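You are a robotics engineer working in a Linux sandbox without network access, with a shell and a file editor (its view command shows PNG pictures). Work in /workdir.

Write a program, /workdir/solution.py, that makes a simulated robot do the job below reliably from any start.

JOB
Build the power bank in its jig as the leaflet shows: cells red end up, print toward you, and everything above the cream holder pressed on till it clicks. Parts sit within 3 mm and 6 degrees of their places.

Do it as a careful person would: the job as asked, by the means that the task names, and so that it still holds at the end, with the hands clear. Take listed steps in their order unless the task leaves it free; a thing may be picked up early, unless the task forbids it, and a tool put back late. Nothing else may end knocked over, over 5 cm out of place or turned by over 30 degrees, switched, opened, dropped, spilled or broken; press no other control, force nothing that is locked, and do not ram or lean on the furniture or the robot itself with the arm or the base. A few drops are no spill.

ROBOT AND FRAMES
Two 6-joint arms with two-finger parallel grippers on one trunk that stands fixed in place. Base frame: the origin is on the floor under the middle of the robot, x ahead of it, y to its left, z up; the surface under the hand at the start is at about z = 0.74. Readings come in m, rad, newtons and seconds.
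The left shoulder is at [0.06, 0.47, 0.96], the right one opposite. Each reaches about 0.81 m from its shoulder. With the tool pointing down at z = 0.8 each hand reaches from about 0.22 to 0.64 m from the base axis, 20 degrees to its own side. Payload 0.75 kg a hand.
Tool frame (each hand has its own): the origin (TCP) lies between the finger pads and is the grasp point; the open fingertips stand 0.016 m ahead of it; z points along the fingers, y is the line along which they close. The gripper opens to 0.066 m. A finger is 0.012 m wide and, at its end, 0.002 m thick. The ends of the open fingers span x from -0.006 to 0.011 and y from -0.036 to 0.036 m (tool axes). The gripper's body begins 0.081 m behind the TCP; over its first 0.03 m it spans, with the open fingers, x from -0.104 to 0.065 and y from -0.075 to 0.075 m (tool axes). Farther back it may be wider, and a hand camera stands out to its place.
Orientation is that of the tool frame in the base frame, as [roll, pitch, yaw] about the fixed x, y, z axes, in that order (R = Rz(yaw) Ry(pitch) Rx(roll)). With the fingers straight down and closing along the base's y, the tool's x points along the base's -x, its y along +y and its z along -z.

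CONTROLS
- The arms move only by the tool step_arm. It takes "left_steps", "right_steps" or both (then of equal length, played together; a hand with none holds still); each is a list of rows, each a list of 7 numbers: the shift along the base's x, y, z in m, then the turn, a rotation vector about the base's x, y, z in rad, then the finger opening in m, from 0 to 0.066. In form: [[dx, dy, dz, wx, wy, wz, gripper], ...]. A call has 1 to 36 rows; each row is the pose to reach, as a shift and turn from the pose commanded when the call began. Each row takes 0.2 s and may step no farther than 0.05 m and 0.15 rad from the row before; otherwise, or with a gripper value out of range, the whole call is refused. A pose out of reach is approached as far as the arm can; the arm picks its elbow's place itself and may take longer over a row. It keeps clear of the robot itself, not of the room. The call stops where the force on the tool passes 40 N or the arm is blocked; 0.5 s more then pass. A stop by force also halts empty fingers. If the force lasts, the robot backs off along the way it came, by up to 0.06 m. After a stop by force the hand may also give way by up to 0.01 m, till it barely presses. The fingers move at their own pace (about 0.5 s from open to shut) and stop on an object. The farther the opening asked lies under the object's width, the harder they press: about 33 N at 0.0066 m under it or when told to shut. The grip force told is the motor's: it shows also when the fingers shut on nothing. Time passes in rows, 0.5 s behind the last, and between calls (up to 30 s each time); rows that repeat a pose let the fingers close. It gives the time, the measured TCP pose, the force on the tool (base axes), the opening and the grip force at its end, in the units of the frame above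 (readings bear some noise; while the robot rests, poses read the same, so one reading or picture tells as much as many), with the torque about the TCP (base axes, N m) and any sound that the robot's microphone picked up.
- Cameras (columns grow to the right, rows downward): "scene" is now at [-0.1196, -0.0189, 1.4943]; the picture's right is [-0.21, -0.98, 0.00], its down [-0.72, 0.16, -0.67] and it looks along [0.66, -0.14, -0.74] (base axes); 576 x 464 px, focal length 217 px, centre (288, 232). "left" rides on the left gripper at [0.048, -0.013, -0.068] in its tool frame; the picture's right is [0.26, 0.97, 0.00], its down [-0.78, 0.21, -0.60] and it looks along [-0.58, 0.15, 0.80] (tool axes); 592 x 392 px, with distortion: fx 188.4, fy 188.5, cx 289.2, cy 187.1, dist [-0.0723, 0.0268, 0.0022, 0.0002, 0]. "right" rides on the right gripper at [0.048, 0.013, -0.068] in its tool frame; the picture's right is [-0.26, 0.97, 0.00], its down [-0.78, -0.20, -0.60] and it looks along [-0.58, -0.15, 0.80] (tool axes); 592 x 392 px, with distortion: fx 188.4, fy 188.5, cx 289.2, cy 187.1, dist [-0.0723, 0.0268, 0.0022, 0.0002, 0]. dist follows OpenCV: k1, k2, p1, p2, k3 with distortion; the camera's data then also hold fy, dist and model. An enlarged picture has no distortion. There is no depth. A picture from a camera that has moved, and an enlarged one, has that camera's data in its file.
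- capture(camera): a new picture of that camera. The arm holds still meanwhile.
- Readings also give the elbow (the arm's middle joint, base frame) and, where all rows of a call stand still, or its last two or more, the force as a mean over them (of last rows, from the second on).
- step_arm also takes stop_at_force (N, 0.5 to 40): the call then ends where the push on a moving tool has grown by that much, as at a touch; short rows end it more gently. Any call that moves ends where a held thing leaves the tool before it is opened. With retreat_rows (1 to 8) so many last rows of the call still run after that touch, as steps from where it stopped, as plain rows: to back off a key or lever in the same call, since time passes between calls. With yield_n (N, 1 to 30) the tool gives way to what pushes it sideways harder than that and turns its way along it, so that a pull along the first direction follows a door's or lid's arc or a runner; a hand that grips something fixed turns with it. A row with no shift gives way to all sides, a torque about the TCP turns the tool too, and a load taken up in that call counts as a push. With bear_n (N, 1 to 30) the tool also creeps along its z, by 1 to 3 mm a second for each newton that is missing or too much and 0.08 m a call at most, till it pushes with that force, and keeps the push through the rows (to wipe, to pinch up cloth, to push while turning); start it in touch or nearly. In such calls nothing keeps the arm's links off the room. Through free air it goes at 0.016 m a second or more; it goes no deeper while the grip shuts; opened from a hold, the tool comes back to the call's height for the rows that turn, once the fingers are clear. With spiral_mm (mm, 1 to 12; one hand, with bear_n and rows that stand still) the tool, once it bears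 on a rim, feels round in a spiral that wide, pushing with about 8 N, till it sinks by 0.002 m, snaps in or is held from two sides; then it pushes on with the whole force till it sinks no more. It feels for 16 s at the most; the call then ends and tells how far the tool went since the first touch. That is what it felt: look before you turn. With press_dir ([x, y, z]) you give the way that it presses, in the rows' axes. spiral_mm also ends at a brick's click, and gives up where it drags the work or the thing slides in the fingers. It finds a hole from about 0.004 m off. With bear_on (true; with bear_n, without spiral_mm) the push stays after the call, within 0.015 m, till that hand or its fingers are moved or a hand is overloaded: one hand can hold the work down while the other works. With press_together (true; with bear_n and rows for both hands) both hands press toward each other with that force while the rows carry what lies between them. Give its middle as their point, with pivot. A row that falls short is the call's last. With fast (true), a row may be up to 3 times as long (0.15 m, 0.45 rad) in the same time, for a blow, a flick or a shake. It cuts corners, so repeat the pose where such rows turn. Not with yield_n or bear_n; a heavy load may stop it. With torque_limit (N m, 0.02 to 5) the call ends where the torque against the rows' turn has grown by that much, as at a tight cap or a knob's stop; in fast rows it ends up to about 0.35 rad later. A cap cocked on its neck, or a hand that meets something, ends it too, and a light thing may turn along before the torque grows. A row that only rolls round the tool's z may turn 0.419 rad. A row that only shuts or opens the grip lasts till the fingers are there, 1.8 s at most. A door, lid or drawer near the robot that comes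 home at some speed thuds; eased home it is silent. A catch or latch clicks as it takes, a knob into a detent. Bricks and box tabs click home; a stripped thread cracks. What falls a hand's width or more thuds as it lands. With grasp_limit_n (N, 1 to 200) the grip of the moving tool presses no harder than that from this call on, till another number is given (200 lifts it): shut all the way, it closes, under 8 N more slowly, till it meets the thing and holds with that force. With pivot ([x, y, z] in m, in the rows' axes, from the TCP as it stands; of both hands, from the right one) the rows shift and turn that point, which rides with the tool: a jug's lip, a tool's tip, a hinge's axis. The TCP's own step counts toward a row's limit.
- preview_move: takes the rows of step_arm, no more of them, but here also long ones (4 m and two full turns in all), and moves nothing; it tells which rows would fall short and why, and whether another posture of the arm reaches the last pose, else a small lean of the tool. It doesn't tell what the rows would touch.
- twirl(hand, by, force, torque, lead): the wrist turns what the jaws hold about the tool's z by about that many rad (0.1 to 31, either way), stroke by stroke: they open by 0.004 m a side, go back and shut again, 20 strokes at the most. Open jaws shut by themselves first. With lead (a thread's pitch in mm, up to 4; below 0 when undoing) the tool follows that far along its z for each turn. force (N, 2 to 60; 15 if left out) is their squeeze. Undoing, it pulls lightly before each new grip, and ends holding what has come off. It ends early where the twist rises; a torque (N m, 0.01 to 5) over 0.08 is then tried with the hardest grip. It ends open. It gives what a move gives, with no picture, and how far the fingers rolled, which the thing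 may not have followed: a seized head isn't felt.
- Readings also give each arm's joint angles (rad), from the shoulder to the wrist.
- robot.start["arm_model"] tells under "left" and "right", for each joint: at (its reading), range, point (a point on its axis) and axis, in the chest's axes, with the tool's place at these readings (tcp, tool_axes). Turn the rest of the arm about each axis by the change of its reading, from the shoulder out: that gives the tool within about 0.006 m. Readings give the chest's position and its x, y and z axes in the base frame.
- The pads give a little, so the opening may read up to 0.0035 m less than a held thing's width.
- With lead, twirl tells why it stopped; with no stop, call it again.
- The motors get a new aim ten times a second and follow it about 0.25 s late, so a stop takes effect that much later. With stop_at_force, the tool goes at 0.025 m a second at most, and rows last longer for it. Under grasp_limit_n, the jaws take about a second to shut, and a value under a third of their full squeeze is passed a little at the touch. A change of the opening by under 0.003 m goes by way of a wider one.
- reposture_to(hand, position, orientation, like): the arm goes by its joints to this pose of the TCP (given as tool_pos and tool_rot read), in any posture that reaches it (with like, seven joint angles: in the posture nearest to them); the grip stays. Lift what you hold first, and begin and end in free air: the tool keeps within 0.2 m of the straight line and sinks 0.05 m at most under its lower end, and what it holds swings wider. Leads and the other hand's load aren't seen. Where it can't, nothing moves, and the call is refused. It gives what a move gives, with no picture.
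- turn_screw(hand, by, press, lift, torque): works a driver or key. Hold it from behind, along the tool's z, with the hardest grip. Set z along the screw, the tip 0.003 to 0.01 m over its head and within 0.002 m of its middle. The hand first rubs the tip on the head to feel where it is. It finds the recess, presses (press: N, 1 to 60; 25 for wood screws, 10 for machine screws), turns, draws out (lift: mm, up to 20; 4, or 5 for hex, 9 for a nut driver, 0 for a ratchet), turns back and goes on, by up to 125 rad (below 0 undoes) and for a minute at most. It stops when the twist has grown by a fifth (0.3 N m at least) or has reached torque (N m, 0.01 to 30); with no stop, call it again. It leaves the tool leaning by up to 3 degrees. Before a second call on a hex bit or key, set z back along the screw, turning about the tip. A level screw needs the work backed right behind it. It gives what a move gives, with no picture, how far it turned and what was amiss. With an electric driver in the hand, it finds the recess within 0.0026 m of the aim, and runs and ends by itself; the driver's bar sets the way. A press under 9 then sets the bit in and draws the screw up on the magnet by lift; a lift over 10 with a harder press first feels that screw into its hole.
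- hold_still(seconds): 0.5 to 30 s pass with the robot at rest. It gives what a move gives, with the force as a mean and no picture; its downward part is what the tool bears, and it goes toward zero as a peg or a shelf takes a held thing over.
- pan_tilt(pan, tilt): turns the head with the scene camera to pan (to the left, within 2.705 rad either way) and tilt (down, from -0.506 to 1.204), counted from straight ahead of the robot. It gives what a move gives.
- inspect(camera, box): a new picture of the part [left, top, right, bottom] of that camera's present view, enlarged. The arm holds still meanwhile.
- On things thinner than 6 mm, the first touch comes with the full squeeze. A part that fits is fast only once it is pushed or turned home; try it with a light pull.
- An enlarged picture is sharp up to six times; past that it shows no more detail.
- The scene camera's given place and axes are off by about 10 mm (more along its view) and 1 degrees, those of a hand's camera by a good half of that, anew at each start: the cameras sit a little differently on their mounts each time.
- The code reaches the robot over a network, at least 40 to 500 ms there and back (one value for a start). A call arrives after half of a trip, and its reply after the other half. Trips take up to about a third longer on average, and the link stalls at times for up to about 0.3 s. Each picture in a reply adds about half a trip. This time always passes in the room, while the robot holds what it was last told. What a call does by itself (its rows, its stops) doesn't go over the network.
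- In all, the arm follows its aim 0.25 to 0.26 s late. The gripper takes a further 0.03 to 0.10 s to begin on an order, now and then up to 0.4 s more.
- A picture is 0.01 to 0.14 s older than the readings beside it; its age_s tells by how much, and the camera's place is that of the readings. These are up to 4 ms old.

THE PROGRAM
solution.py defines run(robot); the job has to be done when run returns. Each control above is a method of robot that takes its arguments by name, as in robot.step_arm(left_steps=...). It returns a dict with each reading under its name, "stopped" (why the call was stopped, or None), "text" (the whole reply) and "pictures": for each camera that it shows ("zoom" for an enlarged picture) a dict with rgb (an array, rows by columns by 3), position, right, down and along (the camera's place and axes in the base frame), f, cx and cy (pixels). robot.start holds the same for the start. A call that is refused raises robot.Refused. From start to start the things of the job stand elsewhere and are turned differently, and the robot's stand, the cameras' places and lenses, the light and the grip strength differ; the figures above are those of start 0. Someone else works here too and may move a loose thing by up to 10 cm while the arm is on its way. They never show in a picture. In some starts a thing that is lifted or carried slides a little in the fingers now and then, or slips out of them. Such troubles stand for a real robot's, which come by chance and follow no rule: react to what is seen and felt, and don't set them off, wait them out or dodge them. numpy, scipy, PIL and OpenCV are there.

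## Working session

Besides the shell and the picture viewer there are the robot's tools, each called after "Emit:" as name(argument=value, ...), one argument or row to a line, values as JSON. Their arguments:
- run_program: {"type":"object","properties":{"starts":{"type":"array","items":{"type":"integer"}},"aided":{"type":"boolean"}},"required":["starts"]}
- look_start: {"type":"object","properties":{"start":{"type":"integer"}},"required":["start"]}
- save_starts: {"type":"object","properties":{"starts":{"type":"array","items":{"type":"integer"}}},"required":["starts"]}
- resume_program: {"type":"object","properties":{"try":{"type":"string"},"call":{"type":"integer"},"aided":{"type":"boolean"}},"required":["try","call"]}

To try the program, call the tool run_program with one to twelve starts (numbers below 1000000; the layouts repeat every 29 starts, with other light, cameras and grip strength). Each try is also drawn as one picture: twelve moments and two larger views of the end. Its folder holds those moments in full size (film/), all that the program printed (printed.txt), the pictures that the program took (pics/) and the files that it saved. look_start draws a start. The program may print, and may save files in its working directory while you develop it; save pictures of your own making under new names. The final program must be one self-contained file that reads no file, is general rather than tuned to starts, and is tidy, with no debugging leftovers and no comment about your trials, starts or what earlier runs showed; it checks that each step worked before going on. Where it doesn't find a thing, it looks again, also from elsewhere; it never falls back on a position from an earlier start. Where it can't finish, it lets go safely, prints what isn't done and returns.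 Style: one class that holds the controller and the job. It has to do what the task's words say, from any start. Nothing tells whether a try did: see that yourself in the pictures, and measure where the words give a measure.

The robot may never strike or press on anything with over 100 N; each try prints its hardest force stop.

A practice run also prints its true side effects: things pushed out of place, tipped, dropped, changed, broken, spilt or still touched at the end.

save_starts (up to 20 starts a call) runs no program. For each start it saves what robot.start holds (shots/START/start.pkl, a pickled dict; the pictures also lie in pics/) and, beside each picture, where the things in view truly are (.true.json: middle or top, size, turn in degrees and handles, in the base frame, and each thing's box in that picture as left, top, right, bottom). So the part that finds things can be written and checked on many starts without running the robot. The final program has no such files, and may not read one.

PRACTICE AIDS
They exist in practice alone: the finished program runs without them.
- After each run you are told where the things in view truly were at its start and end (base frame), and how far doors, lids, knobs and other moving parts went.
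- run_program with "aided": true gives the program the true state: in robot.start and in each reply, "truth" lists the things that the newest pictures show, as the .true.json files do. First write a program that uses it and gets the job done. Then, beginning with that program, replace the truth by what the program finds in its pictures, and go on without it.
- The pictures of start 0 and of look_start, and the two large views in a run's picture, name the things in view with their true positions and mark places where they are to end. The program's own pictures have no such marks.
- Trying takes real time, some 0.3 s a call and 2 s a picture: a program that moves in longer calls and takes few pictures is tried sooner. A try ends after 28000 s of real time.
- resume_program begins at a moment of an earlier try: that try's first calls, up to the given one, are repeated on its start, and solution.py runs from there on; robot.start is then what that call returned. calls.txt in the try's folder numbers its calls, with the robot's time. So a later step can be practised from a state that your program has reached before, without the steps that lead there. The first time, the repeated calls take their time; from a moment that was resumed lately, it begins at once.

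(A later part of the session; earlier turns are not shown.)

```bash
cd /workdir/src; cat a_pose.py b_shapes.py c_vision.py
```

```text
"""Builds the power bank in its jig."""
from contextlib import suppress
from types import SimpleNamespace as Record

import cv2
import numpy as np
from scipy.optimize import least_squares
from scipy.spatial import ConvexHull
from scipy.spatial.transform import Rotation

MM = 1e-3
DEG = np.pi / 180
EYE = np.eye(4)
X, Y, Z = np.eye(3)


# ---------------------------------------------------------------- poses
# Poses are 4 x 4 matrices; most helpers also take stacks of them.

def unit(v):
    v = np.asarray(v, float)
    return v / np.maximum(np.linalg.norm(v, axis=-1, keepdims=True), 1e-12)


def turn(rotvec):
    rotvec = np.asarray(rotvec, float)
    return Rotation.from_rotvec(rotvec.reshape(-1, 3)).as_matrix().reshape(rotvec.shape + (3,))


def pose(rot=np.eye(3), at=(0, 0, 0)):
    rot, at = np.asarray(rot), np.asarray(at, float)
    m = np.zeros(np.broadcast_shapes(rot.shape[:-2], at.shape[:-1]) + (4, 4))
    m[..., :3, :3], m[..., :3, 3], m[..., 3, 3] = rot, at, 1
    return m


def inverse(m):
    back = np.swapaxes(m[..., :3, :3], -1, -2)
    return pose(back, -(back @ m[..., :3, 3:])[..., 0])


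def carry(m, points):
    """Points given in the frame of pose m, in the frame that m is given in."""
    at = m[..., None, :3, 3] if np.ndim(points) > 1 else m[..., :3, 3]
    return np.asarray(points) @ np.swapaxes(m[..., :3, :3], -1, -2) + at


def shifted(m, by):
    return pose(m[..., :3, :3], m[..., :3, 3] + by)


def nudged(m, step):
    """Pose m after a shift step[:3] and a turn step[3:] about its own origin."""
    return pose(turn(step[..., 3:]) @ m[..., :3, :3], m[..., :3, 3] + step[..., :3])


def offset(a, b):
    """The step with which nudged() takes pose a to pose b."""
    rot = b[..., :3, :3] @ np.swapaxes(a[..., :3, :3], -1, -2)
    rotvec = Rotation.from_matrix(rot.reshape(-1, 3, 3)).as_rotvec().reshape(rot.shape[:-1])
    return np.concatenate([b[..., :3, 3] - a[..., :3, 3], rotvec], axis=-1)


def box_corners(middle, half):
    return np.asarray(middle) + np.asarray(half) * (2 * np.mgrid[:2, :2, :2].reshape(3, -1).T - 1)


def spread(shift, angle):
    """The covariance of a pose from the standard deviations of its place and its turn."""
    return np.diag(np.square(np.r_[np.broadcast_to(shift, 3), np.broadcast_to(angle, 3)]))


def about(cover, m, centre):
    """A covariance of shifts and turns about a centre, as one about the origin of pose m."""
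    lever = np.eye(6)
    lever[:3, 3:] = np.cross(np.eye(3), m[:3, 3] - centre).T
    return lever @ cover @ lever.T


def turned(cover, rot):
    """A covariance given in the axes rot, in the axes that rot is given in."""
    both = np.kron(np.eye(2), rot)
    return both @ cover @ both.T
# ---------------------------------------------------------------- shapes
# A shape is put together from pieces, given in millimetres. Its edge samples hold a point, a
# tangent, the normals of the two faces that meet there and the radius by which the edge is rounded.
# Its solids are convex hulls, each of one colour but for some patches.

FACES = 12
# A paint's tint (log red / green, log blue / green) at its palest and its fullest, the tint's scatter,
# the least and the greatest log brightness, and how often it turns up unexpectedly.
PAINT = dict(mat=(-0.17, 0.09, -0.38, 0.24, 0.03, 4.15, 4.9, 0.03), table=(0.07, -0.19, 0.10, -0.27, 0.025, 4.45, 5.15, 0.03),
             grey=(0, -0.01, -0.05, 0.02, 0.025, 3.7, 4.7, 0.03), black=(0.02, -0.06, -0.04, 0.02, 0.025, 2.9, 4.5, 1),
             slate=(-0.10, 0.05, -0.26, 0.17, 0.03, 3.0, 4.4, 1), silver=(0.02, -0.06, -0.05, 0.03, 0.04, 4.0, 5.6, 0.3),
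             white=(0.02, -0.06, -0.05, 0.03, 0.025, 4.7, 5.7, 1), cream=(0.02, -0.11, 0.04, -0.17, 0.02, 4.85, 5.5, 1),
             teal=(-0.22, -0.08, -0.78, -0.09, 0.045, 3.7, 5.0, 1), red=(0.3, -0.07, 1.1, -0.16, 0.055, 3.7, 5.0, 1),
             green=(-0.11, -0.1, -0.85, -0.47, 0.045, 3.5, 5.1, 1), orange=(0.35, -0.35, 0.75, -1.1, 0.07, 3.6, 5.1, 1),
             gold=(0.1, -0.4, 0.2, -0.9, 0.06, 4.0, 5.5, 0.3), azure=(-0.45, 0.3, -0.8, 0.5, 0.05, 4.4, 5.2, 0.3))
COLOURS = tuple(PAINT)
PAINTS, RARITY = np.float32(list(PAINT.values()))[:, :-1], np.float32(list(PAINT.values()))[:, -1]
WONT = np.float32([2, 1.2] + [5] * (len(COLOURS) - 2))
MAT_COLOUR = np.float32([66, 90, 105])
MAY_LOOK = dict(silver=("white", "black", "grey", "cream"), white=("cream", "silver"), cream=("white",), black=("grey",), grey=("black", "silver"), slate=("black",))
BRIGHT = [name not in ("mat", "table", "grey", "black", "slate", "silver") for name in COLOURS]
KINSHIP = np.float32([[a == b or b in MAY_LOOK.get(a, ()) for a in COLOURS] for b in COLOURS])


def count(length, step):
    return max(2, int(round(length / step)))


def samples(points, tangent, n1, n2, radius=0.0, side=0.0):
    rows = np.zeros((len(points), 14))
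    rows[:, 0:3], rows[:, 3:6], rows[:, 6:9], rows[:, 9:12] = np.asarray(points) * MM, tangent, n1, n2
    rows[:, 12], rows[:, 13] = radius * MM, side
    return rows


def line(a, b, n1, n2, radius=0.0, side=0.0):
    a, b = np.array(a, float), np.array(b, float)
    length = np.linalg.norm(b - a)
    n = count(length, max(1.5, 0.35 * length ** 0.6))
    along = (np.arange(n)[:, None] + 0.5) / n
    return samples(a + along * (b - a), unit(b - a), n1, n2, radius, side)


def ring(x, y, z, radius, axial, radial, rounding=0.0):
    n = count(2 * np.pi * radius, 1.2 + 0.15 * radius)
    angle = 2 * np.pi * (np.arange(n) + 0.5) / n
    out = np.c_[np.cos(angle), np.sin(angle), np.zeros(n)]
    return samples([x, y, z] + radius * out, np.cross(Z, out), axial * Z, radial * out if radial else axial * Z, rounding)


def solid(corners, colour, rounding=0.0):
    corners = np.array(corners, float) * MM
    planes = np.unique(ConvexHull(corners).equations.round(7), axis=0)
    planes = np.vstack([planes] + [planes[:1]] * (FACES - len(planes)))
    return Record(corners=corners, planes=planes, colour=colour, inset=(0.1 + 0.35 * rounding) * MM)


def around(middle, width):
    return middle - width / 2, middle + width / 2


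def both_sides(near, far):
    return (near, far), (-far, -near)


def spans_of(*spans):
    """Spans as pairs of ends; a single number is a width about 0."""
    return np.array([around(0, s) if np.isscalar(s) else s for s in spans], float)


def patch(x, y, z, colour, round_one=False):
    """A stretch of the surface that has another colour, or none because it is a hole."""
    return [Record(spans=spans_of(x, y, z) * MM, colour=colour, order=2 if round_one else np.inf)]


def box(x, y, z, colour, rounding=0.0):
    spans, edges = spans_of(x, y, z), []
    for axis in range(3):
        i, j = (axis + 1) % 3, (axis + 2) % 3
        for si in (-1, 1):
            for sj in (-1, 1):
                ends = np.zeros((2, 3))
                ends[:, axis] = spans[axis] + [rounding, -rounding]
                ends[:, i] = spans[i, max(si, 0)] - si * rounding
                ends[:, j] = spans[j, max(sj, 0)] - sj * rounding
                edges.append(line(*ends, si * np.eye(3)[i], sj * np.eye(3)[j], rounding))
    corners = [(a, b, c) for a in spans[0] for b in spans[1] for c in spans[2]]
    return edges + [solid(corners, colour, rounding)]


def rod(x, y, z, diameter, colour, rounding=0.0, ends=(-1, 1)):
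    """An upright cylinder; ends tells which of its rims make an edge."""
    r = diameter / 2
    low, high = z[0] + rounding, z[1] - rounding
    parts = [line((x, y, low), (x, y, high), 0, 0, r, side) for side in (-1, 1)]
    parts += [ring(x, y, high if end > 0 else low, r - rounding, end, 1, rounding) for end in ends]
    angle = np.arange(10) * np.pi / 5
    return parts + [solid([(x + r * np.cos(a), y + r * np.sin(a), h) for a in angle for h in z], colour, rounding)]


def bore(x, y, z, diameter, facing=1):
    return [ring(x, y, z, diameter / 2, facing, -1)] + patch(around(x, diameter), around(y, diameter), around(z, 0.6), None, True)


def disc(z, diameter, colour):
    """A round patch of colour on a top face."""
    return [ring(0, 0, z, diameter / 2, 1, 0)] + patch(diameter, diameter, around(z, 0.6), colour, True)


def window(x, y, z, width, depth, facing=1, colour=None):
    """A square opening, or a patch of colour, in a level face."""
    w, d = width / 2, depth / 2
    return ([line((x - w, y + s * d, z), (x + w, y + s * d, z), facing * Z, -s * Y) for s in (-1, 1)]
            + [line((x + s * w, y - d, z), (x + s * w, y + d, z), facing * Z, -s * X) for s in (-1, 1)]
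            + patch(around(x, width), around(y, depth), around(z, 0.8), colour))


def shape(*pieces):
    items = [item for piece in pieces for item in piece]
    solids, patches = ([item for item in items if hasattr(item, key)] for key in ("planes", "spans"))
    edges = [item for item in items if isinstance(item, np.ndarray)]
    planes = np.array([s.planes for s in solids])
    inner = planes.copy()
    inner[..., 3] += np.array([[s.inset] for s in solids])
    corners = np.array([np.resize(s.corners, (2 * FACES, 3)) for s in solids])
    low, high = corners.min((0, 1)), corners.max((0, 1))
    return Record(edges=np.vstack([np.zeros((0, 14))] + edges), solids=solids, patches=patches, planes=planes, inner=inner,
                  corners=corners, middle=(low + high) / 2, size=high - low)


def surface(body, n):
    """About n points spread over a shape's surface, with their normals and colours and the area that each stands for."""
    hulls = [ConvexHull(s.corners) for s in body.solids]
    triangles = np.vstack([hull.points[hull.simplices] for hull in hulls])
    normals = np.vstack([hull.equations[:, :3] for hull in hulls])
    colours = np.array([s.colour for s, hull in zip(body.solids, hulls) for _ in hull.simplices], object)
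    areas = np.cumsum(np.linalg.norm(np.cross(*np.moveaxis(triangles[:, 1:] - triangles[:, :1], 1, 0)), axis=1) / 2)
    which = np.searchsorted(areas, (np.arange(n) + 0.5) / n * areas[-1])
    shares = np.outer(np.arange(n), [0.7548776662, 0.5698402910]) % 1
    shares = np.where(shares.sum(1, keepdims=True) > 1, 1 - shares, shares)
    points = (np.c_[1 - shares.sum(1), shares][:, None] @ triangles[which])[:, 0]
    normals, colours = normals[which], colours[which]
    for each in body.patches:
        where = np.abs(points - each.spans.mean(1)) / np.ptp(each.spans, axis=1) * 2
        colours[(np.linalg.norm(where[:, :2], each.order, axis=1) < 1) & (where[:, 2] < 1)] = each.colour
    keep = (distances(points + 0.2 * MM * normals, placed((body, EYE))) > 0) & colours.astype(bool)
    return Record(points=points[keep], normals=normals[keep], colours=np.array([COLOURS.index(c) for c in colours[keep]]), area=areas[-1] / n)


def joined(*bodies):
    """One shape out of some (shape, pose) pairs."""
    edges, solids = [], []
    for body, m in bodies:
        rows = body.edges.copy()
        rows[:, :12] = (rows[:, :12].reshape(-1, 3) @ m[:3, :3].T).reshape(-1, 12)
        rows[:, :3] += m[:3, 3]
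        edges.append(rows)
        solids += [Record(corners=carry(m, s.corners), planes=planes, colour=s.colour, inset=s.inset)
                   for s, planes in zip(body.solids, placed((body, m)).planes)]
    return shape(edges, solids)


def placed(*bodies):
    """The solids of some (shape, pose) pairs, with the boxes that bound them."""
    planes, corners = [np.zeros((0, FACES, 4))], [np.zeros((0, 2 * FACES, 3))]
    for body, m in bodies:
        normals = body.planes[..., :3] @ m[:3, :3].T
        planes.append(np.dstack([normals, body.planes[..., 3] - normals @ m[:3, 3]]))
        corners.append(carry(m, body.corners))
    corners = np.vstack(corners)
    return Record(planes=np.vstack(planes), low=corners.min(1), high=corners.max(1))


def distances(points, solids, cap=25 * MM):
    """How far each point is at least from the solids (negative inside), up to cap."""
    flat = points.reshape(-1, 3).astype(np.float32)
    out = np.full(len(flat), cap, np.float32)
    order = np.flatnonzero(flat[:, 2] < solids.high[:, 2].max(initial=-1) + cap)
    order = order[np.argsort(flat[order, 0])]
    x, y, z = columns = np.ascontiguousarray(flat[order].T)
    for planes, low, high in zip(solids.planes.astype(np.float32), solids.low - cap, solids.high + cap):
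        span = slice(*np.searchsorted(x, np.float32([low[0], high[0]])))
        near = span.start + np.flatnonzero((y[span] > low[1]) & (y[span] < high[1]) & (z[span] > low[2]) & (z[span] < high[2]))
        if len(near):
            depth = (planes[:, :3] @ columns[:, near] + planes[:, 3:]).max(0)
            out[order[near]] = np.minimum(out[order[near]], depth)
    return out.reshape(points.shape[:-1])


def hidden(points, eye, planes):
    """Which points have one of these convex solids between them and the eye."""
    if not len(planes) or not len(points):
        return np.zeros(len(points), bool)
    flat = planes.reshape(-1, 4).astype(np.float32)
    near = (flat[:, :3] @ points.T.astype(np.float32) + flat[:, 3:]).reshape(len(planes), FACES, -1)
    far = (flat[:, :3] @ eye.astype(np.float32) + flat[:, 3]).reshape(len(planes), FACES, 1)
    with np.errstate(divide="ignore", invalid="ignore"):
        cut = near / (near - far)
    enter = np.where(near > 0, np.where(far > 0, 2, cut), 0).max(1)
    leave = np.where((near <= 0) & (far > 0), cut, 1).min(1)
    return (enter < leave).any(0)
# ---------------------------------------------------------------- pictures

def picture(data):
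    """A reply's picture without distortion, with its camera's pose as told and its edge strengths."""
    rgb = np.ascontiguousarray(data["rgb"], np.uint8)
    f, cx, cy = data["f"], data["cx"], data["cy"]
    if "dist" in data:
        lens = np.array([[f, 0, cx], [0, data.get("fy", f), cy], [0, 0, 1]])
        rgb = cv2.undistort(rgb, lens, np.array(data["dist"]), None, np.array([[f, 0, cx], [0, f, cy], [0, 0, 1]]))
    axes = Rotation.from_matrix(np.column_stack([data["right"], data["down"], data["along"]])).as_matrix()
    smooth = cv2.GaussianBlur(rgb.astype(np.float32), (0, 0), 0.8)
    gx, gy = cv2.Scharr(smooth, -1, 1, 0) / 32, cv2.Scharr(smooth, -1, 0, 1) / 32
    level = cv2.GaussianBlur(smooth.mean(2), (0, 0), 5)
    tensor = np.dstack([(gx * gx).mean(2), (gx * gy).mean(2), (gy * gy).mean(2), level])
    grain = float(np.sqrt(np.median(tensor[::3, ::3, 0] + tensor[::3, ::3, 2])))
    return Record(rgb=rgb, smooth=smooth, tensor=tensor, grain=grain, f=f, centre=np.array([cx, cy]),
                  size=np.array(rgb.shape[1::-1]), pose=pose(axes, data["position"]), cover=np.zeros((6, 6)),
                  blockers=np.zeros((0, FACES, 4)), maps={}, gain=np.ones(3, np.float32), expected=np.zeros(rgb.shape[:2], np.uint16))


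def project(pic, points):
    local = (np.asarray(points) - pic.pose[:3, 3]) @ pic.pose[:3, :3]
    depth = np.maximum(local[..., 2], 1e-3)
    return pic.centre + pic.f * local[..., :2] / depth[..., None], depth


def in_view(pic, pixels, border=2):
    return ((pixels > border) & (pixels < pic.size - 1 - border)).all(-1)


def ray_to_level(pic, pixels, z):
    ways = np.insert((np.asarray(pixels) - pic.centre) / pic.f, 2, 1, axis=-1) @ pic.pose[:3, :3].T
    return pic.pose[:3, 3] + ways * ((z - pic.pose[2, 3]) / np.minimum(ways[..., 2], -1e-3))[..., None]


def lookup(image, pixels):
    pixels = pixels.astype(np.float32)
    grid = pixels.reshape(len(pixels), -1, 2)
    values = cv2.remap(image, grid[..., 0], grid[..., 1], cv2.INTER_LINEAR, borderMode=cv2.BORDER_REPLICATE)
    return values.reshape(pixels.shape[:-1] + image.shape[2:])


def edge_points(body, eye):
    """Where a shape's edge samples appear from an eye in its own frame, and which of them face it."""
    e = body.edges
    core, tangent, n1, n2, radius, side = e[:, :3], e[:, 3:6], e[:, 6:9], e[:, 9:12], e[:, 12:13], e[:, 13]
    sight = unit(eye - core)
    a, b = (n1 * sight).sum(1), (n2 * sight).sum(1)
    across = np.cross(tangent, sight)
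    sine = np.linalg.norm(across, axis=1)
    across = unit(across)
    across *= np.where(side != 0, side, np.sign((across * (n1 + n2)).sum(1)))[:, None]
    rim = (side != 0) | (a * b < 0)
    out = np.where(rim[:, None], across, unit(n1 + n2))
    shown = ((side != 0) | (np.maximum(a, b) > 0.08)) & (sine > 0.2)
    return core + radius * out, out, shown, rim


def outline(body, m, pic):
    """The edge samples of a shape at pose m that the picture shows."""
    eye = carry(inverse(m), pic.pose[:3, 3])
    local, out, shown, rim = edge_points(body, eye)
    points = carry(m, local)
    pixels, depth = project(pic, points)
    index = np.flatnonzero(shown & in_view(pic, pixels) & (depth > 0.015))
    index = index[~hidden(local[index] + 0.1 * MM * out[index], eye, body.inner)]
    index = index[~hidden(points[index], pic.pose[:3, 3], pic.blockers)]
    along = unit(project(pic, carry(m, local[index] + MM * body.edges[index, 3:6]))[0] - pixels[index])
    return Record(index=index, local=local[index], points=points[index], pixels=pixels[index], depth=depth[index],
                  normals=np.c_[-along[:, 1], along[:, 0]], rim=rim[index])


def edge_strength(pic, tensor, nx, ny):
    """The gradient along a direction, and how surely (0 to 1) that is an edge."""
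    xx, xy, yy, level = np.moveaxis(tensor, -1, 0)
    along = np.maximum(nx * nx * xx + 2 * nx * ny * xy + ny * ny * yy, 0)
    clean = np.sqrt(np.maximum(along - 2.5 * np.maximum(xx + yy - along, 0), 0))
    excess = np.maximum(clean - 1.2 * pic.grain, 0)
    return np.sqrt(along), excess / (excess + 0.8 + 0.02 * level)


def edge_candidates(pic, seen, reach):
    """For each sample, the offsets along its normal at which the picture has an edge, and their weights."""
    steps = np.arange(-reach - 1, reach + 2)
    normal = seen.normals[:, None]
    spots = seen.pixels[:, None] + steps[:, None] * normal
    aside = 1.3 * normal[..., ::-1] * [1, -1]
    tensor = sum(lookup(pic.tensor, spots + s * aside) for s in (-1, 0, 1)) / 3
    slope, sure = edge_strength(pic, tensor, normal[..., 0], normal[..., 1])
    before, middle, after = slope[:, :-2], slope[:, 1:-1], slope[:, 2:]
    peak = (middle >= before) & (middle > after) & in_view(pic, spots[:, 1:-1])
    fine = np.clip(0.5 * (after - before) / np.maximum(2 * middle - before - after, 1e-6), -0.5, 0.5)
    return steps[1:-1] + fine, np.where(peak, sure[:, 1:-1], 0)


def nearest_edges(offsets, weights, expected, width):
    score = weights ** 2 / (1 + ((offsets - expected[:, None]) / width) ** 2)
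    rows, best = np.arange(len(score)), score.argmax(1)
    return offsets[rows, best], weights[rows, best]


def illusion(body, m, pic):
    """The covariance by which a shape may seem to be off: the camera's pose and the shape's size are not exact."""
    sight = np.r_[(carry(m, body.middle) - pic.pose[:3, 3]) * 0.12 * MM / np.median(body.size), 0, 0, 0]
    return about(pic.cover, m, np.zeros(3)) + np.outer(sight, sight)


def fit(body, start, pic, cover, slack=3 * MM, anchor=None):
    """Refines a shape's pose until its edges lie on those of the picture.

    cover is the covariance of the anchor pose (the start, if none is given); slack is how far off
    the start may be. The result holds the pose as it seems, and what follows for the true pose."""
    anchor = start if anchor is None else anchor
    m, prior = start, np.linalg.inv(cover + illusion(body, anchor, pic))
    for reach in (slack, slack / 2, min(slack / 4, 0.6 * MM)):
        seen = outline(body, m, pic)
        if len(seen.index) < 6:
            return Record(pose=anchor, seems=anchor, match=0.0, cover=cover, seen=0)
        pixels = max(reach * pic.f / np.median(seen.depth), 1.6)
        candidates = edge_candidates(pic, seen, int(min(1.5 * pixels + 2, 45)))
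        for narrow in (1.0, 0.7, 0.5, 0.4):
            points = carry(m, seen.local)
            now, depth = project(pic, points)
            moved = ((now - seen.pixels) * seen.normals).sum(1)
            width = max(narrow * pixels, 0.8)
            found, sure = nearest_edges(*candidates, moved, width)
            miss = found - moved
            slant = ((now - pic.centre) / pic.f * seen.normals).sum(1)
            pull = np.c_[seen.normals, -slant] @ pic.pose[:3, :3].T * (pic.f / depth)[:, None]
            rows = np.c_[pull, np.cross(points - m[:3, 3], pull)]
            noise = 0.5 ** 2 + (0.12 * MM * pic.f / depth) ** 2
            weight = sure * np.where(seen.rim, 1, 0.5) / (1 + (miss / width) ** 2) ** 2 / noise / max(1, len(miss) / 60)
            information = prior + rows.T @ (rows * weight[:, None])
            m = nudged(m, np.linalg.solve(information, prior @ offset(m, anchor) + rows.T @ (weight * miss)))
    share = cover @ prior
    return Record(pose=nudged(anchor, share @ offset(anchor, m)), seems=m, seen=len(miss),
                  match=float(np.mean(np.minimum(2 * sure, 1) * np.exp(-0.125 * miss ** 2 / noise))),
                  cover=cover - share @ cover + share @ np.linalg.inv(information) @ share.T)


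def edge_maps(pic, shrink):
    """Edge sureness in eight directions, at 1 / shrink of the picture's size."""
    if not pic.maps:
        angles = np.arange(8, dtype=np.float32) * np.float32(np.pi / 8)
        pic.maps[1] = [edge_strength(pic, pic.tensor, np.cos(a), np.sin(a))[1] for a in angles]
    if shrink not in pic.maps:
        kernel = np.ones((shrink | 1, shrink | 1), np.uint8)
        maps = np.array([cv2.blur(cv2.dilate(m, kernel), kernel.shape)[::shrink, ::shrink] for m in pic.maps[1]])
        pic.maps[shrink] = np.pad(maps, ((0, 0), (1, 1), (1, 1)), constant_values=0.2)
    return pic.maps[shrink]


def search(body, start, pic, cover, tries=1500):
    """Poses, best first, whose edges match the picture; cover is the covariance of the start's error."""
    seen = outline(body, start, pic)
    if len(seen.index) < 6:
        return [start]
    every = slice(None, None, max(1, len(seen.index) // 110))
    points, normals = seen.points[every], seen.normals[every]
    way = np.round(np.arctan2(normals[:, 1], normals[:, 0]) * 8 / np.pi).astype(int) % 8
    values, vectors = np.linalg.eigh(cover)
    root = vectors * np.sqrt(np.maximum(values, 0))
    random = np.random.default_rng(0)
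    arms = ((points - start[:3, 3]) @ pic.pose[:3, :3]).astype(np.float32)
    origin = (start[:3, 3] - pic.pose[:3, 3]) @ pic.pose[:3, :3]

    def pixels_after(draws):
        steps = (draws @ root.T).reshape(-1, 2, 3) @ pic.pose[:3, :3]
        local = turn(steps[:, 1]).astype(np.float32) @ arms.T + (origin + steps[:, 0]).astype(np.float32)[..., None]
        return local[:, :2] / np.maximum(local[:, 2:], 1e-3) * np.float32(pic.f) + pic.centre.astype(np.float32)[:, None]

    blur = np.sqrt(np.median(np.square(pixels_after(np.eye(6)) - seen.pixels[every].T).sum((0, 1))))
    best, scale = np.zeros((1, 6)), 1.2
    for _ in range(4):
        shrink = int(min((2, 3, 5, 8), key=lambda s: abs(s - blur * scale / 4)))
        draws = np.vstack([best, best[random.integers(len(best), size=tries)] + scale * random.normal(size=(tries, 6))])
        maps = edge_maps(pic, shrink)
        col, row = np.moveaxis((pixels_after(draws) / shrink + 1.5).astype(np.int32), 1, 0)
        score = maps[way, np.clip(row, 0, maps.shape[1] - 1), np.clip(col, 0, maps.shape[2] - 1)].mean(1)
        best = draws[np.argsort(0.003 * np.square(draws).sum(1) - score)[:25]]
        if blur * scale < 4:
            break
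        scale, tries = 0.4 * scale, max(tries // 2, 400)
    spots, kept = pixels_after(best), []
    for i in range(len(best)):
        if all(np.abs(spots[i] - spots[k]).mean() > 2.5 for k in kept):
            kept.append(i)
    return [nudged(start, root @ best[i]) for i in kept[:3]]


def locate(body, start, pic, cover, tries=1500):
    """Searches about the start for the shape in the picture and fits it there."""
    slack = 5 * min(np.linalg.norm(carry(start, body.middle) - pic.pose[:3, 3]), 0.3) / pic.f
    guesses = search(body, start, pic, cover + illusion(body, start, pic), tries)
    return max((fit(body, m, pic, cover, slack, start) for m in guesses), key=lambda found: found.match)


def track(body, start, pic, cover, *doubts):
    """Like locate, but while the shape is not plainly there, it looks farther afield by these shifts and turns."""
    best = locate(body, start, pic, cover)
    for doubt in doubts:
        if best.match < 0.62:
            found = locate(body, start, pic, cover + about(spread(*doubt), start, carry(start, body.middle)), 8000)
            if found.match > max(best.match + 0.1, 0.55) and found.seen > 0.6 * best.seen:
                best = found
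    return best
```

```bash
cd /workdir/src; cat c_zcolour.py d_arm.py
```

```text
# ---------------------------------------------------------------- colours

def likeness(rgb):
    """How likely each paint is to look like these white-balanced colours."""
    logs = np.log(rgb + 8)[..., None, :]
    tint, light = logs[..., ::2] - logs[..., 1:2], logs.mean(-1)
    pale, full, width, dark, bright = PAINTS[:, :2], PAINTS[:, 2:4], *PAINTS[:, 4:].T
    length = np.linalg.norm(full - pale, axis=1)
    along = np.clip(((tint - pale) * (full - pale)).sum(-1) / length ** 2, 0, 1)
    off = np.square(tint - pale - along[..., None] * (full - pale)).sum(-1) / width ** 2 + np.square((light - np.clip(light, dark, bright)) / 0.1)
    return (1 + off / 8) ** -5 / (2.5 * width * (length + 2.5 * width) * (bright - dark + 0.25))


def expect(pic, body, m, anything=False):
    """Marks the colours that a known shape gives to the picture."""
    extra = {each.colour for each in body.patches} - {None}
    for piece, corners in zip(body.solids, carry(m, body.corners)):
        depth = (corners - pic.pose[:3, 3]) @ pic.pose[:3, 2] - 0.01
        front, behind = corners[depth > 0], corners[depth <= 0]
        if len(front):
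            share = depth[depth > 0, None] / (depth[depth > 0, None] - depth[depth <= 0])
            cuts = front[:, None] + share[..., None] * (behind - front[:, None])
            pixels = project(pic, np.vstack([front, cuts.reshape(-1, 3)]))[0]
            names = COLOURS if anything else {piece.colour} | extra
            names = set(names).union(*[MAY_LOOK.get(name, ()) for name in names])
            hull = cv2.convexHull(pixels.astype(np.int32))
            mask = cv2.polylines(cv2.fillConvexPoly(np.zeros_like(pic.expected), hull, 1), [hull], True, 1, 5)
            pic.expected |= mask * np.uint16(sum(1 << COLOURS.index(name) for name in names))


def evidence(pic, pixels, like=None):
    """For each paint, from 1 where a pixel shows it unexpectedly to below 0 where it shows the bare mat or table."""
    like = likeness(lookup(pic.smooth, pixels) * pic.gain) if like is None else like
    col, row = np.moveaxis(np.clip(pixels.round().astype(int), 0, pic.size - 1), -1, 0)
    known = (pic.expected[row, col][..., None] >> np.arange(len(COLOURS), dtype=np.uint16)) & 1
    share = like * np.where(known, WONT, RARITY)
    share /= share.sum(-1, keepdims=True) + 0.15
    return (np.minimum((share * (1 - known)) @ KINSHIP, 1) - 0.6 * share[..., :2].sum(-1, keepdims=True)) * in_view(pic, pixels, 0)[..., None]


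def showing(part, m, pic, blocked=True):
    """The pixels and colours of the part's surface in a picture, and the share of its usual size that each stands for."""
    skin, eye = part.skin, carry(inverse(m), pic.pose[:3, 3])
    facing = (unit(eye - skin.points) * skin.normals).sum(1)
    index = np.flatnonzero(facing > 0.1)
    index = index[~hidden(skin.points[index] + 0.2 * MM * skin.normals[index], eye, part.shape.inner)]
    if blocked:
        index = index[~hidden(carry(m, skin.points[index]), pic.pose[:3, 3], pic.blockers)]
    return project(pic, carry(m, skin.points[index]))[0], skin.colours[index], facing[index] * 4 / len(skin.points)


def agreement(part, m, pic):
    """How well the picture's colours bear out the part at this pose (about 1 at best), and how much of it is in view."""
    pixels, colours, shares = showing(part, m, pic)
    if not len(shares):
        return 0.0, 0.0
    return float(evidence(pic, pixels)[np.arange(len(shares)), colours] @ shares), float(in_view(pic, pixels) @ shares)


def halo(part, m, pic):
    """The share of the picture just outside the part's outline that shows some bright thing not accounted for."""
    pixels, depth = project(pic, carry(m, part.points))
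    hull = cv2.convexHull(pixels.astype(np.float32))[:, 0]
    ends = np.vstack([hull, hull[:1]])
    lengths = np.r_[0, np.cumsum(np.linalg.norm(np.diff(ends, axis=0), axis=1))]
    rim = np.transpose([np.interp(np.arange(60) / 60 * lengths[-1], lengths, column) for column in ends.T])
    outward = unit((np.roll(rim, -1, 0) - np.roll(rim, 1, 0))[:, ::-1] * [1, -1])
    return float(np.maximum(evidence(pic, rim + outward * (2 + 1.5 * MM * pic.f / depth.mean()))[:, BRIGHT].max(1), 0).mean())


def ground(points):
    """The height of the mat or the table under each point."""
    mat = MAT.corners[0, :, :2]
    return TABLE * ((points[..., :2] < mat.min(0)) | (points[..., :2] > mat.max(0))).any(-1)


def over_jig(part, m):
    return (np.abs(carry(m, part.middle)[:2]) < BASE.size[:2] / 2 + 5 * MM).all()


def laid(part, attitudes, pic, pixels, deck):
    """The part lying in these attitudes with its middle at these pixels, on a deck of some height or else on the ground."""
    points = carry(attitudes, part.points) - carry(attitudes, part.middle)[:, None]
    middles = ray_to_level(pic, pixels, (deck or TABLE / 2) - points[..., 2].min(1))
    for _ in range(2):
        middles = ray_to_level(pic, pixels, ((deck or ground(middles[:, None] + points)) - points[..., 2]).max(1))
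    return shifted(attitudes, middles - carry(attitudes, part.middle))


def apart(part, a, b):
    """The least angle between two poses of a part, given that it looks alike after its turns."""
    return np.arccos(np.clip((((a @ part.turns)[..., :3, :3] * b[..., None, :3, :3]).sum((-1, -2)).max(-1) - 1) / 2, -1, 1))


def blob(grid, colour, size, tried):
    """The strongest patch of a colour and size in a picture's grid, away from the places already tried."""
    pic = grid.pic
    sharp = pic.f / np.median(project(pic, grid.spots[::20, ::20])[1])
    shown = np.maximum(evidence(pic, grid.pixels, grid.like)[..., COLOURS.index(colour)], 0) * grid.near
    blur = cv2.GaussianBlur(shown, (0, 0), 0.1 * size * sharp, borderType=cv2.BORDER_CONSTANT)
    for spot in tried:
        blur[np.linalg.norm(grid.spots - spot, axis=2) < 0.5 * size + 0.01] = 0
    at = np.unravel_index(blur.argmax(), blur.shape)
    return blur[at], pic, grid.pixels[at], grid.spots[at]


def guesses(part, pic, pixel, deck):
    """Poses of the part, all unlike, that fit the colours about a pixel best."""
    poses, most = laid(part, part.attitudes, pic, pixel, deck), 6 if pic.name == "scene" else 12
    step = part.size.max() / 24 * pic.f / project(pic, poses[0, :3, 3])[1]
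    fine = np.moveaxis(np.mgrid[-62:62, -62:62][::-1], 0, -1) / 2 + 0.25
    maps = evidence(pic, pixel + step * fine).reshape(62, 2, 62, 2, -1).mean((1, 3))
    shifts = np.mgrid[-10:11, -10:11].reshape(2, -1).T
    scores, best = np.zeros(len(poses)), np.zeros((len(poses), 2))
    for i, m in enumerate(poses):
        pixels, colours, shares = showing(part, m, pic, False)
        col, row = np.clip(((pixels - pixel) / step + 31).astype(int), 10, 51).T
        table = shares @ maps.take(((row * 62 + col) * len(COLOURS) + colours)[:, None] + shifts @ [1, 62] * len(COLOURS))
        scores[i], best[i] = table.max(), shifts[table.argmax()]
    poses, kept = laid(part, part.attitudes, pic, pixel + step * best, deck), []
    for i in np.argsort(-scores):
        if len(kept) < most and scores[i] > max(0.5 * scores.max(), 0.1) and (apart(part, poses[i], poses[kept]) > 20 * DEG).all():
            kept.append(i)
    return poses[kept]


def judge(part, m, pics, cover):
    """Fits a rough pose to some pictures in turn, and scores it by their edges and colours."""
    scores, weights = [0], [0.02]
    cover = about(cover, m, carry(m, part.middle))
    for pic in pics:
        found = locate(part.shape, m, pic, cover, 500)
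        colour, seen = agreement(part, found.seems, pic)
        if seen > 0.15 and found.seen:
            weights.append(min(seen, 0.6) * (1 if pic.name == "scene" else 2))
            scores.append(found.match + colour / max(seen, 0.6) ** 0.5 - halo(part, found.seems, pic))
            if found.match > 0.4:
                m, cover = found.pose, found.cover + spread(0.3 * MM, 0.01)
                points, sight = carry(m, part.points), pic.pose[:3, 3] - carry(m, part.middle)
                m = shifted(m, sight / sight[2] * max((ground(points) - points[:, 2]).max() - MM, 0))
    score = np.average(scores, weights=weights) - 0.3 * (part.name == "board" and m[2, 2] < 0)
    return Record(part=part, pose=m, cover=cover, score=score, seen=sum(weights), votes=0, seated=False)


def identify(part, pics, pixel):
    """The part's best pose at a pixel of the first picture."""
    cover = spread([0.04 * part.size.max() + MM] * 2 + [3 * MM], [0.08, 0.08, 0.1])
    heights = np.arange(0.12, 0.02, -MM)
    decks = heights[distances(ray_to_level(pics[0], pixel, heights), pics[0].stack) < 0]
    options = [judge(part, m, pics, cover) for deck in (None, *decks[:1]) for m in guesses(part, pics[0], pixel, deck) if not deck or over_jig(part, m)]
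    best = max(options, key=lambda option: option.score, default=Record(part=part, score=-np.inf))
    if options and len(part.turns) == 1:
        options.append(judge(part, best.pose @ HALF_TURN, pics, spread(MM, 0.03)))
    return max(options, key=lambda option: option.score, default=best)


def face_colours(pic, m, points, normals, least=0.6):
    """The colours at points of something at pose m, if the picture shows enough of them well."""
    points, eye = carry(m, points), pic.pose[:3, 3]
    pixels = project(pic, points)[0]
    seen = in_view(pic, pixels) & ((unit(eye - points) @ m[:3, :3] * normals).sum(1) > 0.3) & ~hidden(points, eye, pic.blockers)
    return lookup(pic.smooth, pixels[seen]) + 8 if seen.mean() > least else None


def marked(part, m, pic):
    """1 if the cell's red end, the board's ports, the display's stripe or the shell's print show where pose m has them.

    -1 if they plainly do not, and 0 if the picture does not tell."""
    if part is BOARD:
        matches = [locate(part.shape, each, pic, spread(3 * MM, 0.04)).match for each in (m, m @ HALF_TURN)]
        return np.sign(matches[0] - matches[1]) if max(matches) > 0.6 and np.ptp(matches) > 0.15 else 0
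    if part is CELL:
        colours = face_colours(pic, m, *RED_END, 0.12)
        return 0 if colours is None else np.sign(np.percentile(np.log(colours[:, 0] / colours[:, 1]), 85) - 0.25)
    if part is DISPLAY:
        both = [face_colours(pic, each, STRIPE, Z) for each in (m, m @ HALF_TURN)]
        blues = [np.median(np.log(colours[:, 2] / colours[:, 0])) for colours in both if colours is not None]
        return np.sign(blues[0] - blues[1]) if len(blues) == 2 and np.ptp(blues) > 0.25 else 0
    colours = face_colours(pic, m, PRINT, -Y) if part is SHELL else None
    if colours is None:
        return 0
    light = np.log(colours.mean(1))
    return np.sign(np.percentile(np.abs(light[3:] - light[:-3]), 85) - 0.1)
# ---------------------------------------------------------------- arms and hands
# Joint angles are kept as the right arm counts them; the left arm's readings are mirrored.

AXES = (Z, Y, Y, Z, Y, Z)
LINKS = np.array([(0, 0, 0), (0.05955, 0, 0.3), (0, 0, 0.3), (0, 0, 0), (0, 0, 0), (0, 0, 0.1997)])
LOWEST = np.array([-3.054, -1.815, 0.197, -3.054, -1.833, -3.054])
HIGHEST = np.array([3.054, 1.222, 3.107, 3.054, 2.199, 3.054])
READ = [0, 1, 3, 4, 5, 6]
STIFFNESS = np.array([43, 265, 227, 10, 37, 10.4])
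# How far a joint's aim must lead it, in rad: for the weight that it bears (per N m), and for friction.
SAG = np.array([0, 3.15, 2.3, 17, 12, 30]) * 1e-3
DRAG = np.array([3.5, 4, 8, 3.5, 2, 4]) * 1e-3
LOADED_DRAG = np.array([0, 1.25, 0, 0, 0, 0]) * 1e-3
WIDEST = 0.066
MOUNT = pose(Rotation.from_matrix([[-0.2557, -0.776, -0.5766], [0.9668, -0.2052, -0.1526], [0, -0.5964, 0.8027]]).as_matrix(), (0.0475, 0.0127, -0.068))
PAD = np.array([2.2, 0, 16]) * MM
TIP_EDGES = np.array([(-2.8, 0, 16), (7.1, 0, 16), (2.2, -2, 16), (2.2, 2, 16)]) * MM
# Sections of a finger (y counts outward from the gap) and of the hand behind it: z, x and y spans.
FINGER = (((16, (-2.8, 7.1), (0, 2)), (-40, (-22.6, 17.8), (5.7, 26.6))),
          ((-40, (-24, 24), (5.7, 29)), (-81, (-32, 33), (5.7, 40))))
PALM = (((-81, (-22, 33), (-75, 75)), (-110, (-22, 33), (-75, 75))),
        ((-85, (-104, -22), (-25, 25)), (-135, (-104, -22), (-25, 25))),
        ((-62, (40, 65), (-26, 26)), (-90, (33, 65), (-26, 26))),
        ((-110, (-38, 38), (-40, 40)), (-230, (-35, 35), (-35, 35))))


def chain(joints):
    """The tool's pose, and each joint's axis and a point on it, in the shoulder's frame."""
    rot, at = np.broadcast_to(np.eye(3), joints.shape[:-1] + (3, 3)), np.zeros(joints.shape[:-1] + (3,))
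    axes, points = [], []
    for angle, axis, link in zip(np.moveaxis(joints, -1, 0), AXES, LINKS):
        axes.append(rot @ axis)
        points.append(at)
        rot = rot @ turn(np.multiply.outer(angle, axis))
        at = at + rot @ link
    return pose(rot, at), np.stack(axes, -2), np.stack(points, -2)


def jacobian(joints, point=(0, 0, 0)):
    """How a point of the tool shifts and turns with each joint."""
    tool, axes, points = chain(joints)
    return np.vstack([np.cross(axes, carry(tool, point) - points).T, axes.T])


def weight_torques(joints):
    tool, axes, points = chain(joints)
    loads = ((2, 0.8, 0.7 * points[2]), (3, 0.75, 0.45 * points[2] + 0.55 * points[3]), (6, 0.7, carry(tool, [-0.012, 0, -0.11])))
    return sum(9.81 * mass * (np.cross(centre - points, -Z) * axes).sum(1) * (np.arange(6) < bearers) for bearers, mass, centre in loads)


def joint_solutions(tool):
    """Both wrist postures that give a tool pose in the shoulder's frame; NaN where it is too far."""
    wrist = tool[..., :3, 3] - LINKS[5, 2] * tool[..., :3, 2]
    upper, fore, kink = np.linalg.norm(LINKS[1]), LINKS[2, 2], np.arctan2(LINKS[1, 0], LINKS[1, 2])
    cosine = (np.square(wrist).sum(-1) - upper ** 2 - fore ** 2) / (2 * upper * fore)
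    bend = np.arccos(np.clip(cosine, -1, 1))
    swing = np.arctan2(wrist[..., 1], wrist[..., 0])
    lean = np.arctan2(np.hypot(wrist[..., 0], wrist[..., 1]), wrist[..., 2]) - np.arctan2(fore * np.sin(bend), upper + fore * np.cos(bend))
    rest = turn(np.multiply.outer(-lean - bend, Y)) @ turn(np.multiply.outer(-swing, Z)) @ tool[..., :3, :3]
    both = [np.stack([swing, lean - kink, bend + kink, np.arctan2(s * rest[..., 1, 2], s * rest[..., 0, 2]),
                      s * np.arccos(np.clip(rest[..., 2, 2], -1, 1)), np.arctan2(s * rest[..., 2, 1], -s * rest[..., 2, 0])], -1) for s in (1, -1)]
    return np.where((cosine < 1)[..., None, None], np.stack(both, -2), np.nan)


def leeway(joints):
    """How far a posture is from the joints' limits and from a straight elbow or wrist; 0.3 is well enough."""
    limits = np.minimum(joints - LOWEST, HIGHEST - joints).min(-1)
    return np.nan_to_num(np.minimum(np.minimum(4 * limits, joints[..., 2] - LOWEST[2]), 2 * np.abs(joints[..., 4]) - 0.1), nan=-1)


def joints_for(tool, counted, shift, angle):
    """The joint angles that agree best with a read tool pose and with the coarser joint readings."""
    weight = np.linalg.inv(spread(shift, angle))
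    rows = jacobian(counted)
    return counted + np.linalg.solve(rows.T @ weight @ rows + np.eye(6) / 0.0007 ** 2, rows.T @ weight @ offset(chain(counted)[0], tool))


def section_solid(sections, side=1, gap=0.0):
    return solid([(x, side * (y + gap), z) for z, xs, ys in sections for x in xs for y in ys], None, 0.5)


def fingers_shape(width):
    """The fingers at an opening, with the edges that the hand's own camera sees."""
    gap, pieces = width / MM / 2, []
    for side in (-1, 1):
        pieces += [section_solid(sections, side, gap) for sections in FINGER]
        back, front, outer = (np.array(ends) * [1, side, 1] + side * gap * Y for ends in (
            [(-2.8, -0.1, 16), (-19.1, 4.45, -30)], [(7.15, 0, 16), (15.75, 4.95, -30)], [(7, 1.95, 16), (16.15, 22.2, -30)]))
        inside, top = unit([0, -side, -0.1]), unit([1, 0, 0.3])
        pieces += [line(*back, inside, unit([-1, 0, 0.25])), line(*front, inside, top),
                   line(*outer, top, unit([0, side, 0.35])), line(back[0], front[0], inside, Z)]
    return shape(pieces)


def skin(sections, first, last):
    """Points on a solid's front and sides, from first to last mm apart, each with the margin it needs."""
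    near, far = (np.array([z, *xs, *ys], float) for z, xs, ys in sections)
    rows, along = [], 0.0
    while along < 1.001:
        z, x0, x1, y0, y1 = near + along * (far - near)
        step = first + along * (last - first)
        xs, ys = np.linspace(x0, x1, count(x1 - x0 + step, step)), np.linspace(y0, y1, count(y1 - y0 + step, step))
        rows += [(x, y, z, min(0.3 * (step - 2.5) + 0.035 * max(-z - 10, 0), 8.3)) for x in xs for y in ys if along == 0 or x in (x0, x1) or y in (y0, y1)]
        along += step / (near[0] - far[0])
    return np.array(rows) * MM


def fingertip_poses(points, way, tilt, roll):
    """Tool poses that lean by tilt toward a bearing, with the shut fingers' lowest edge at the points; and that edge."""
    rot = turn(np.outer(way, Z)) @ turn(np.outer(np.pi - tilt, Y)) @ turn(np.outer(roll, Z))
    tips = TIP_EDGES[(rot[:, 2] @ TIP_EDGES.T).argmin(1)]
    return pose(rot, points - (rot @ tips[..., None])[..., 0]), tips


PALM_SHAPE = shape([section_solid(sections) for sections in PALM])
WRIST_SHAPE = shape(box(130, 130, (-280, -140), None)[-1:])
FOREARM_SHAPE = shape(box(80, 80, (-40, 330), None)[-1:])
FINGER_SKIN = np.vstack([skin(FINGER[0], 2.5, 10), skin(FINGER[1], 16, 20)])
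PALM_SKIN = np.vstack([skin(sections, step, step) for sections, step in zip(PALM, (20, 20, 14, 30))])
SKIN = np.vstack([FINGER_SKIN, FINGER_SKIN * [1, -1, 1, 1], PALM_SKIN])
SWAY = np.repeat([0.5, -0.5, 0], [len(FINGER_SKIN), len(FINGER_SKIN), len(PALM_SKIN)])


def hand_gaps(tools, widths, solids):
    """How far hands at these poses and openings stay from the solids."""
    local = SKIN[:, :3] + np.multiply.outer(np.multiply.outer(widths, SWAY), Y)
    return (distances(carry(tools, local), solids) - SKIN[:, 3]).min(-1)
```

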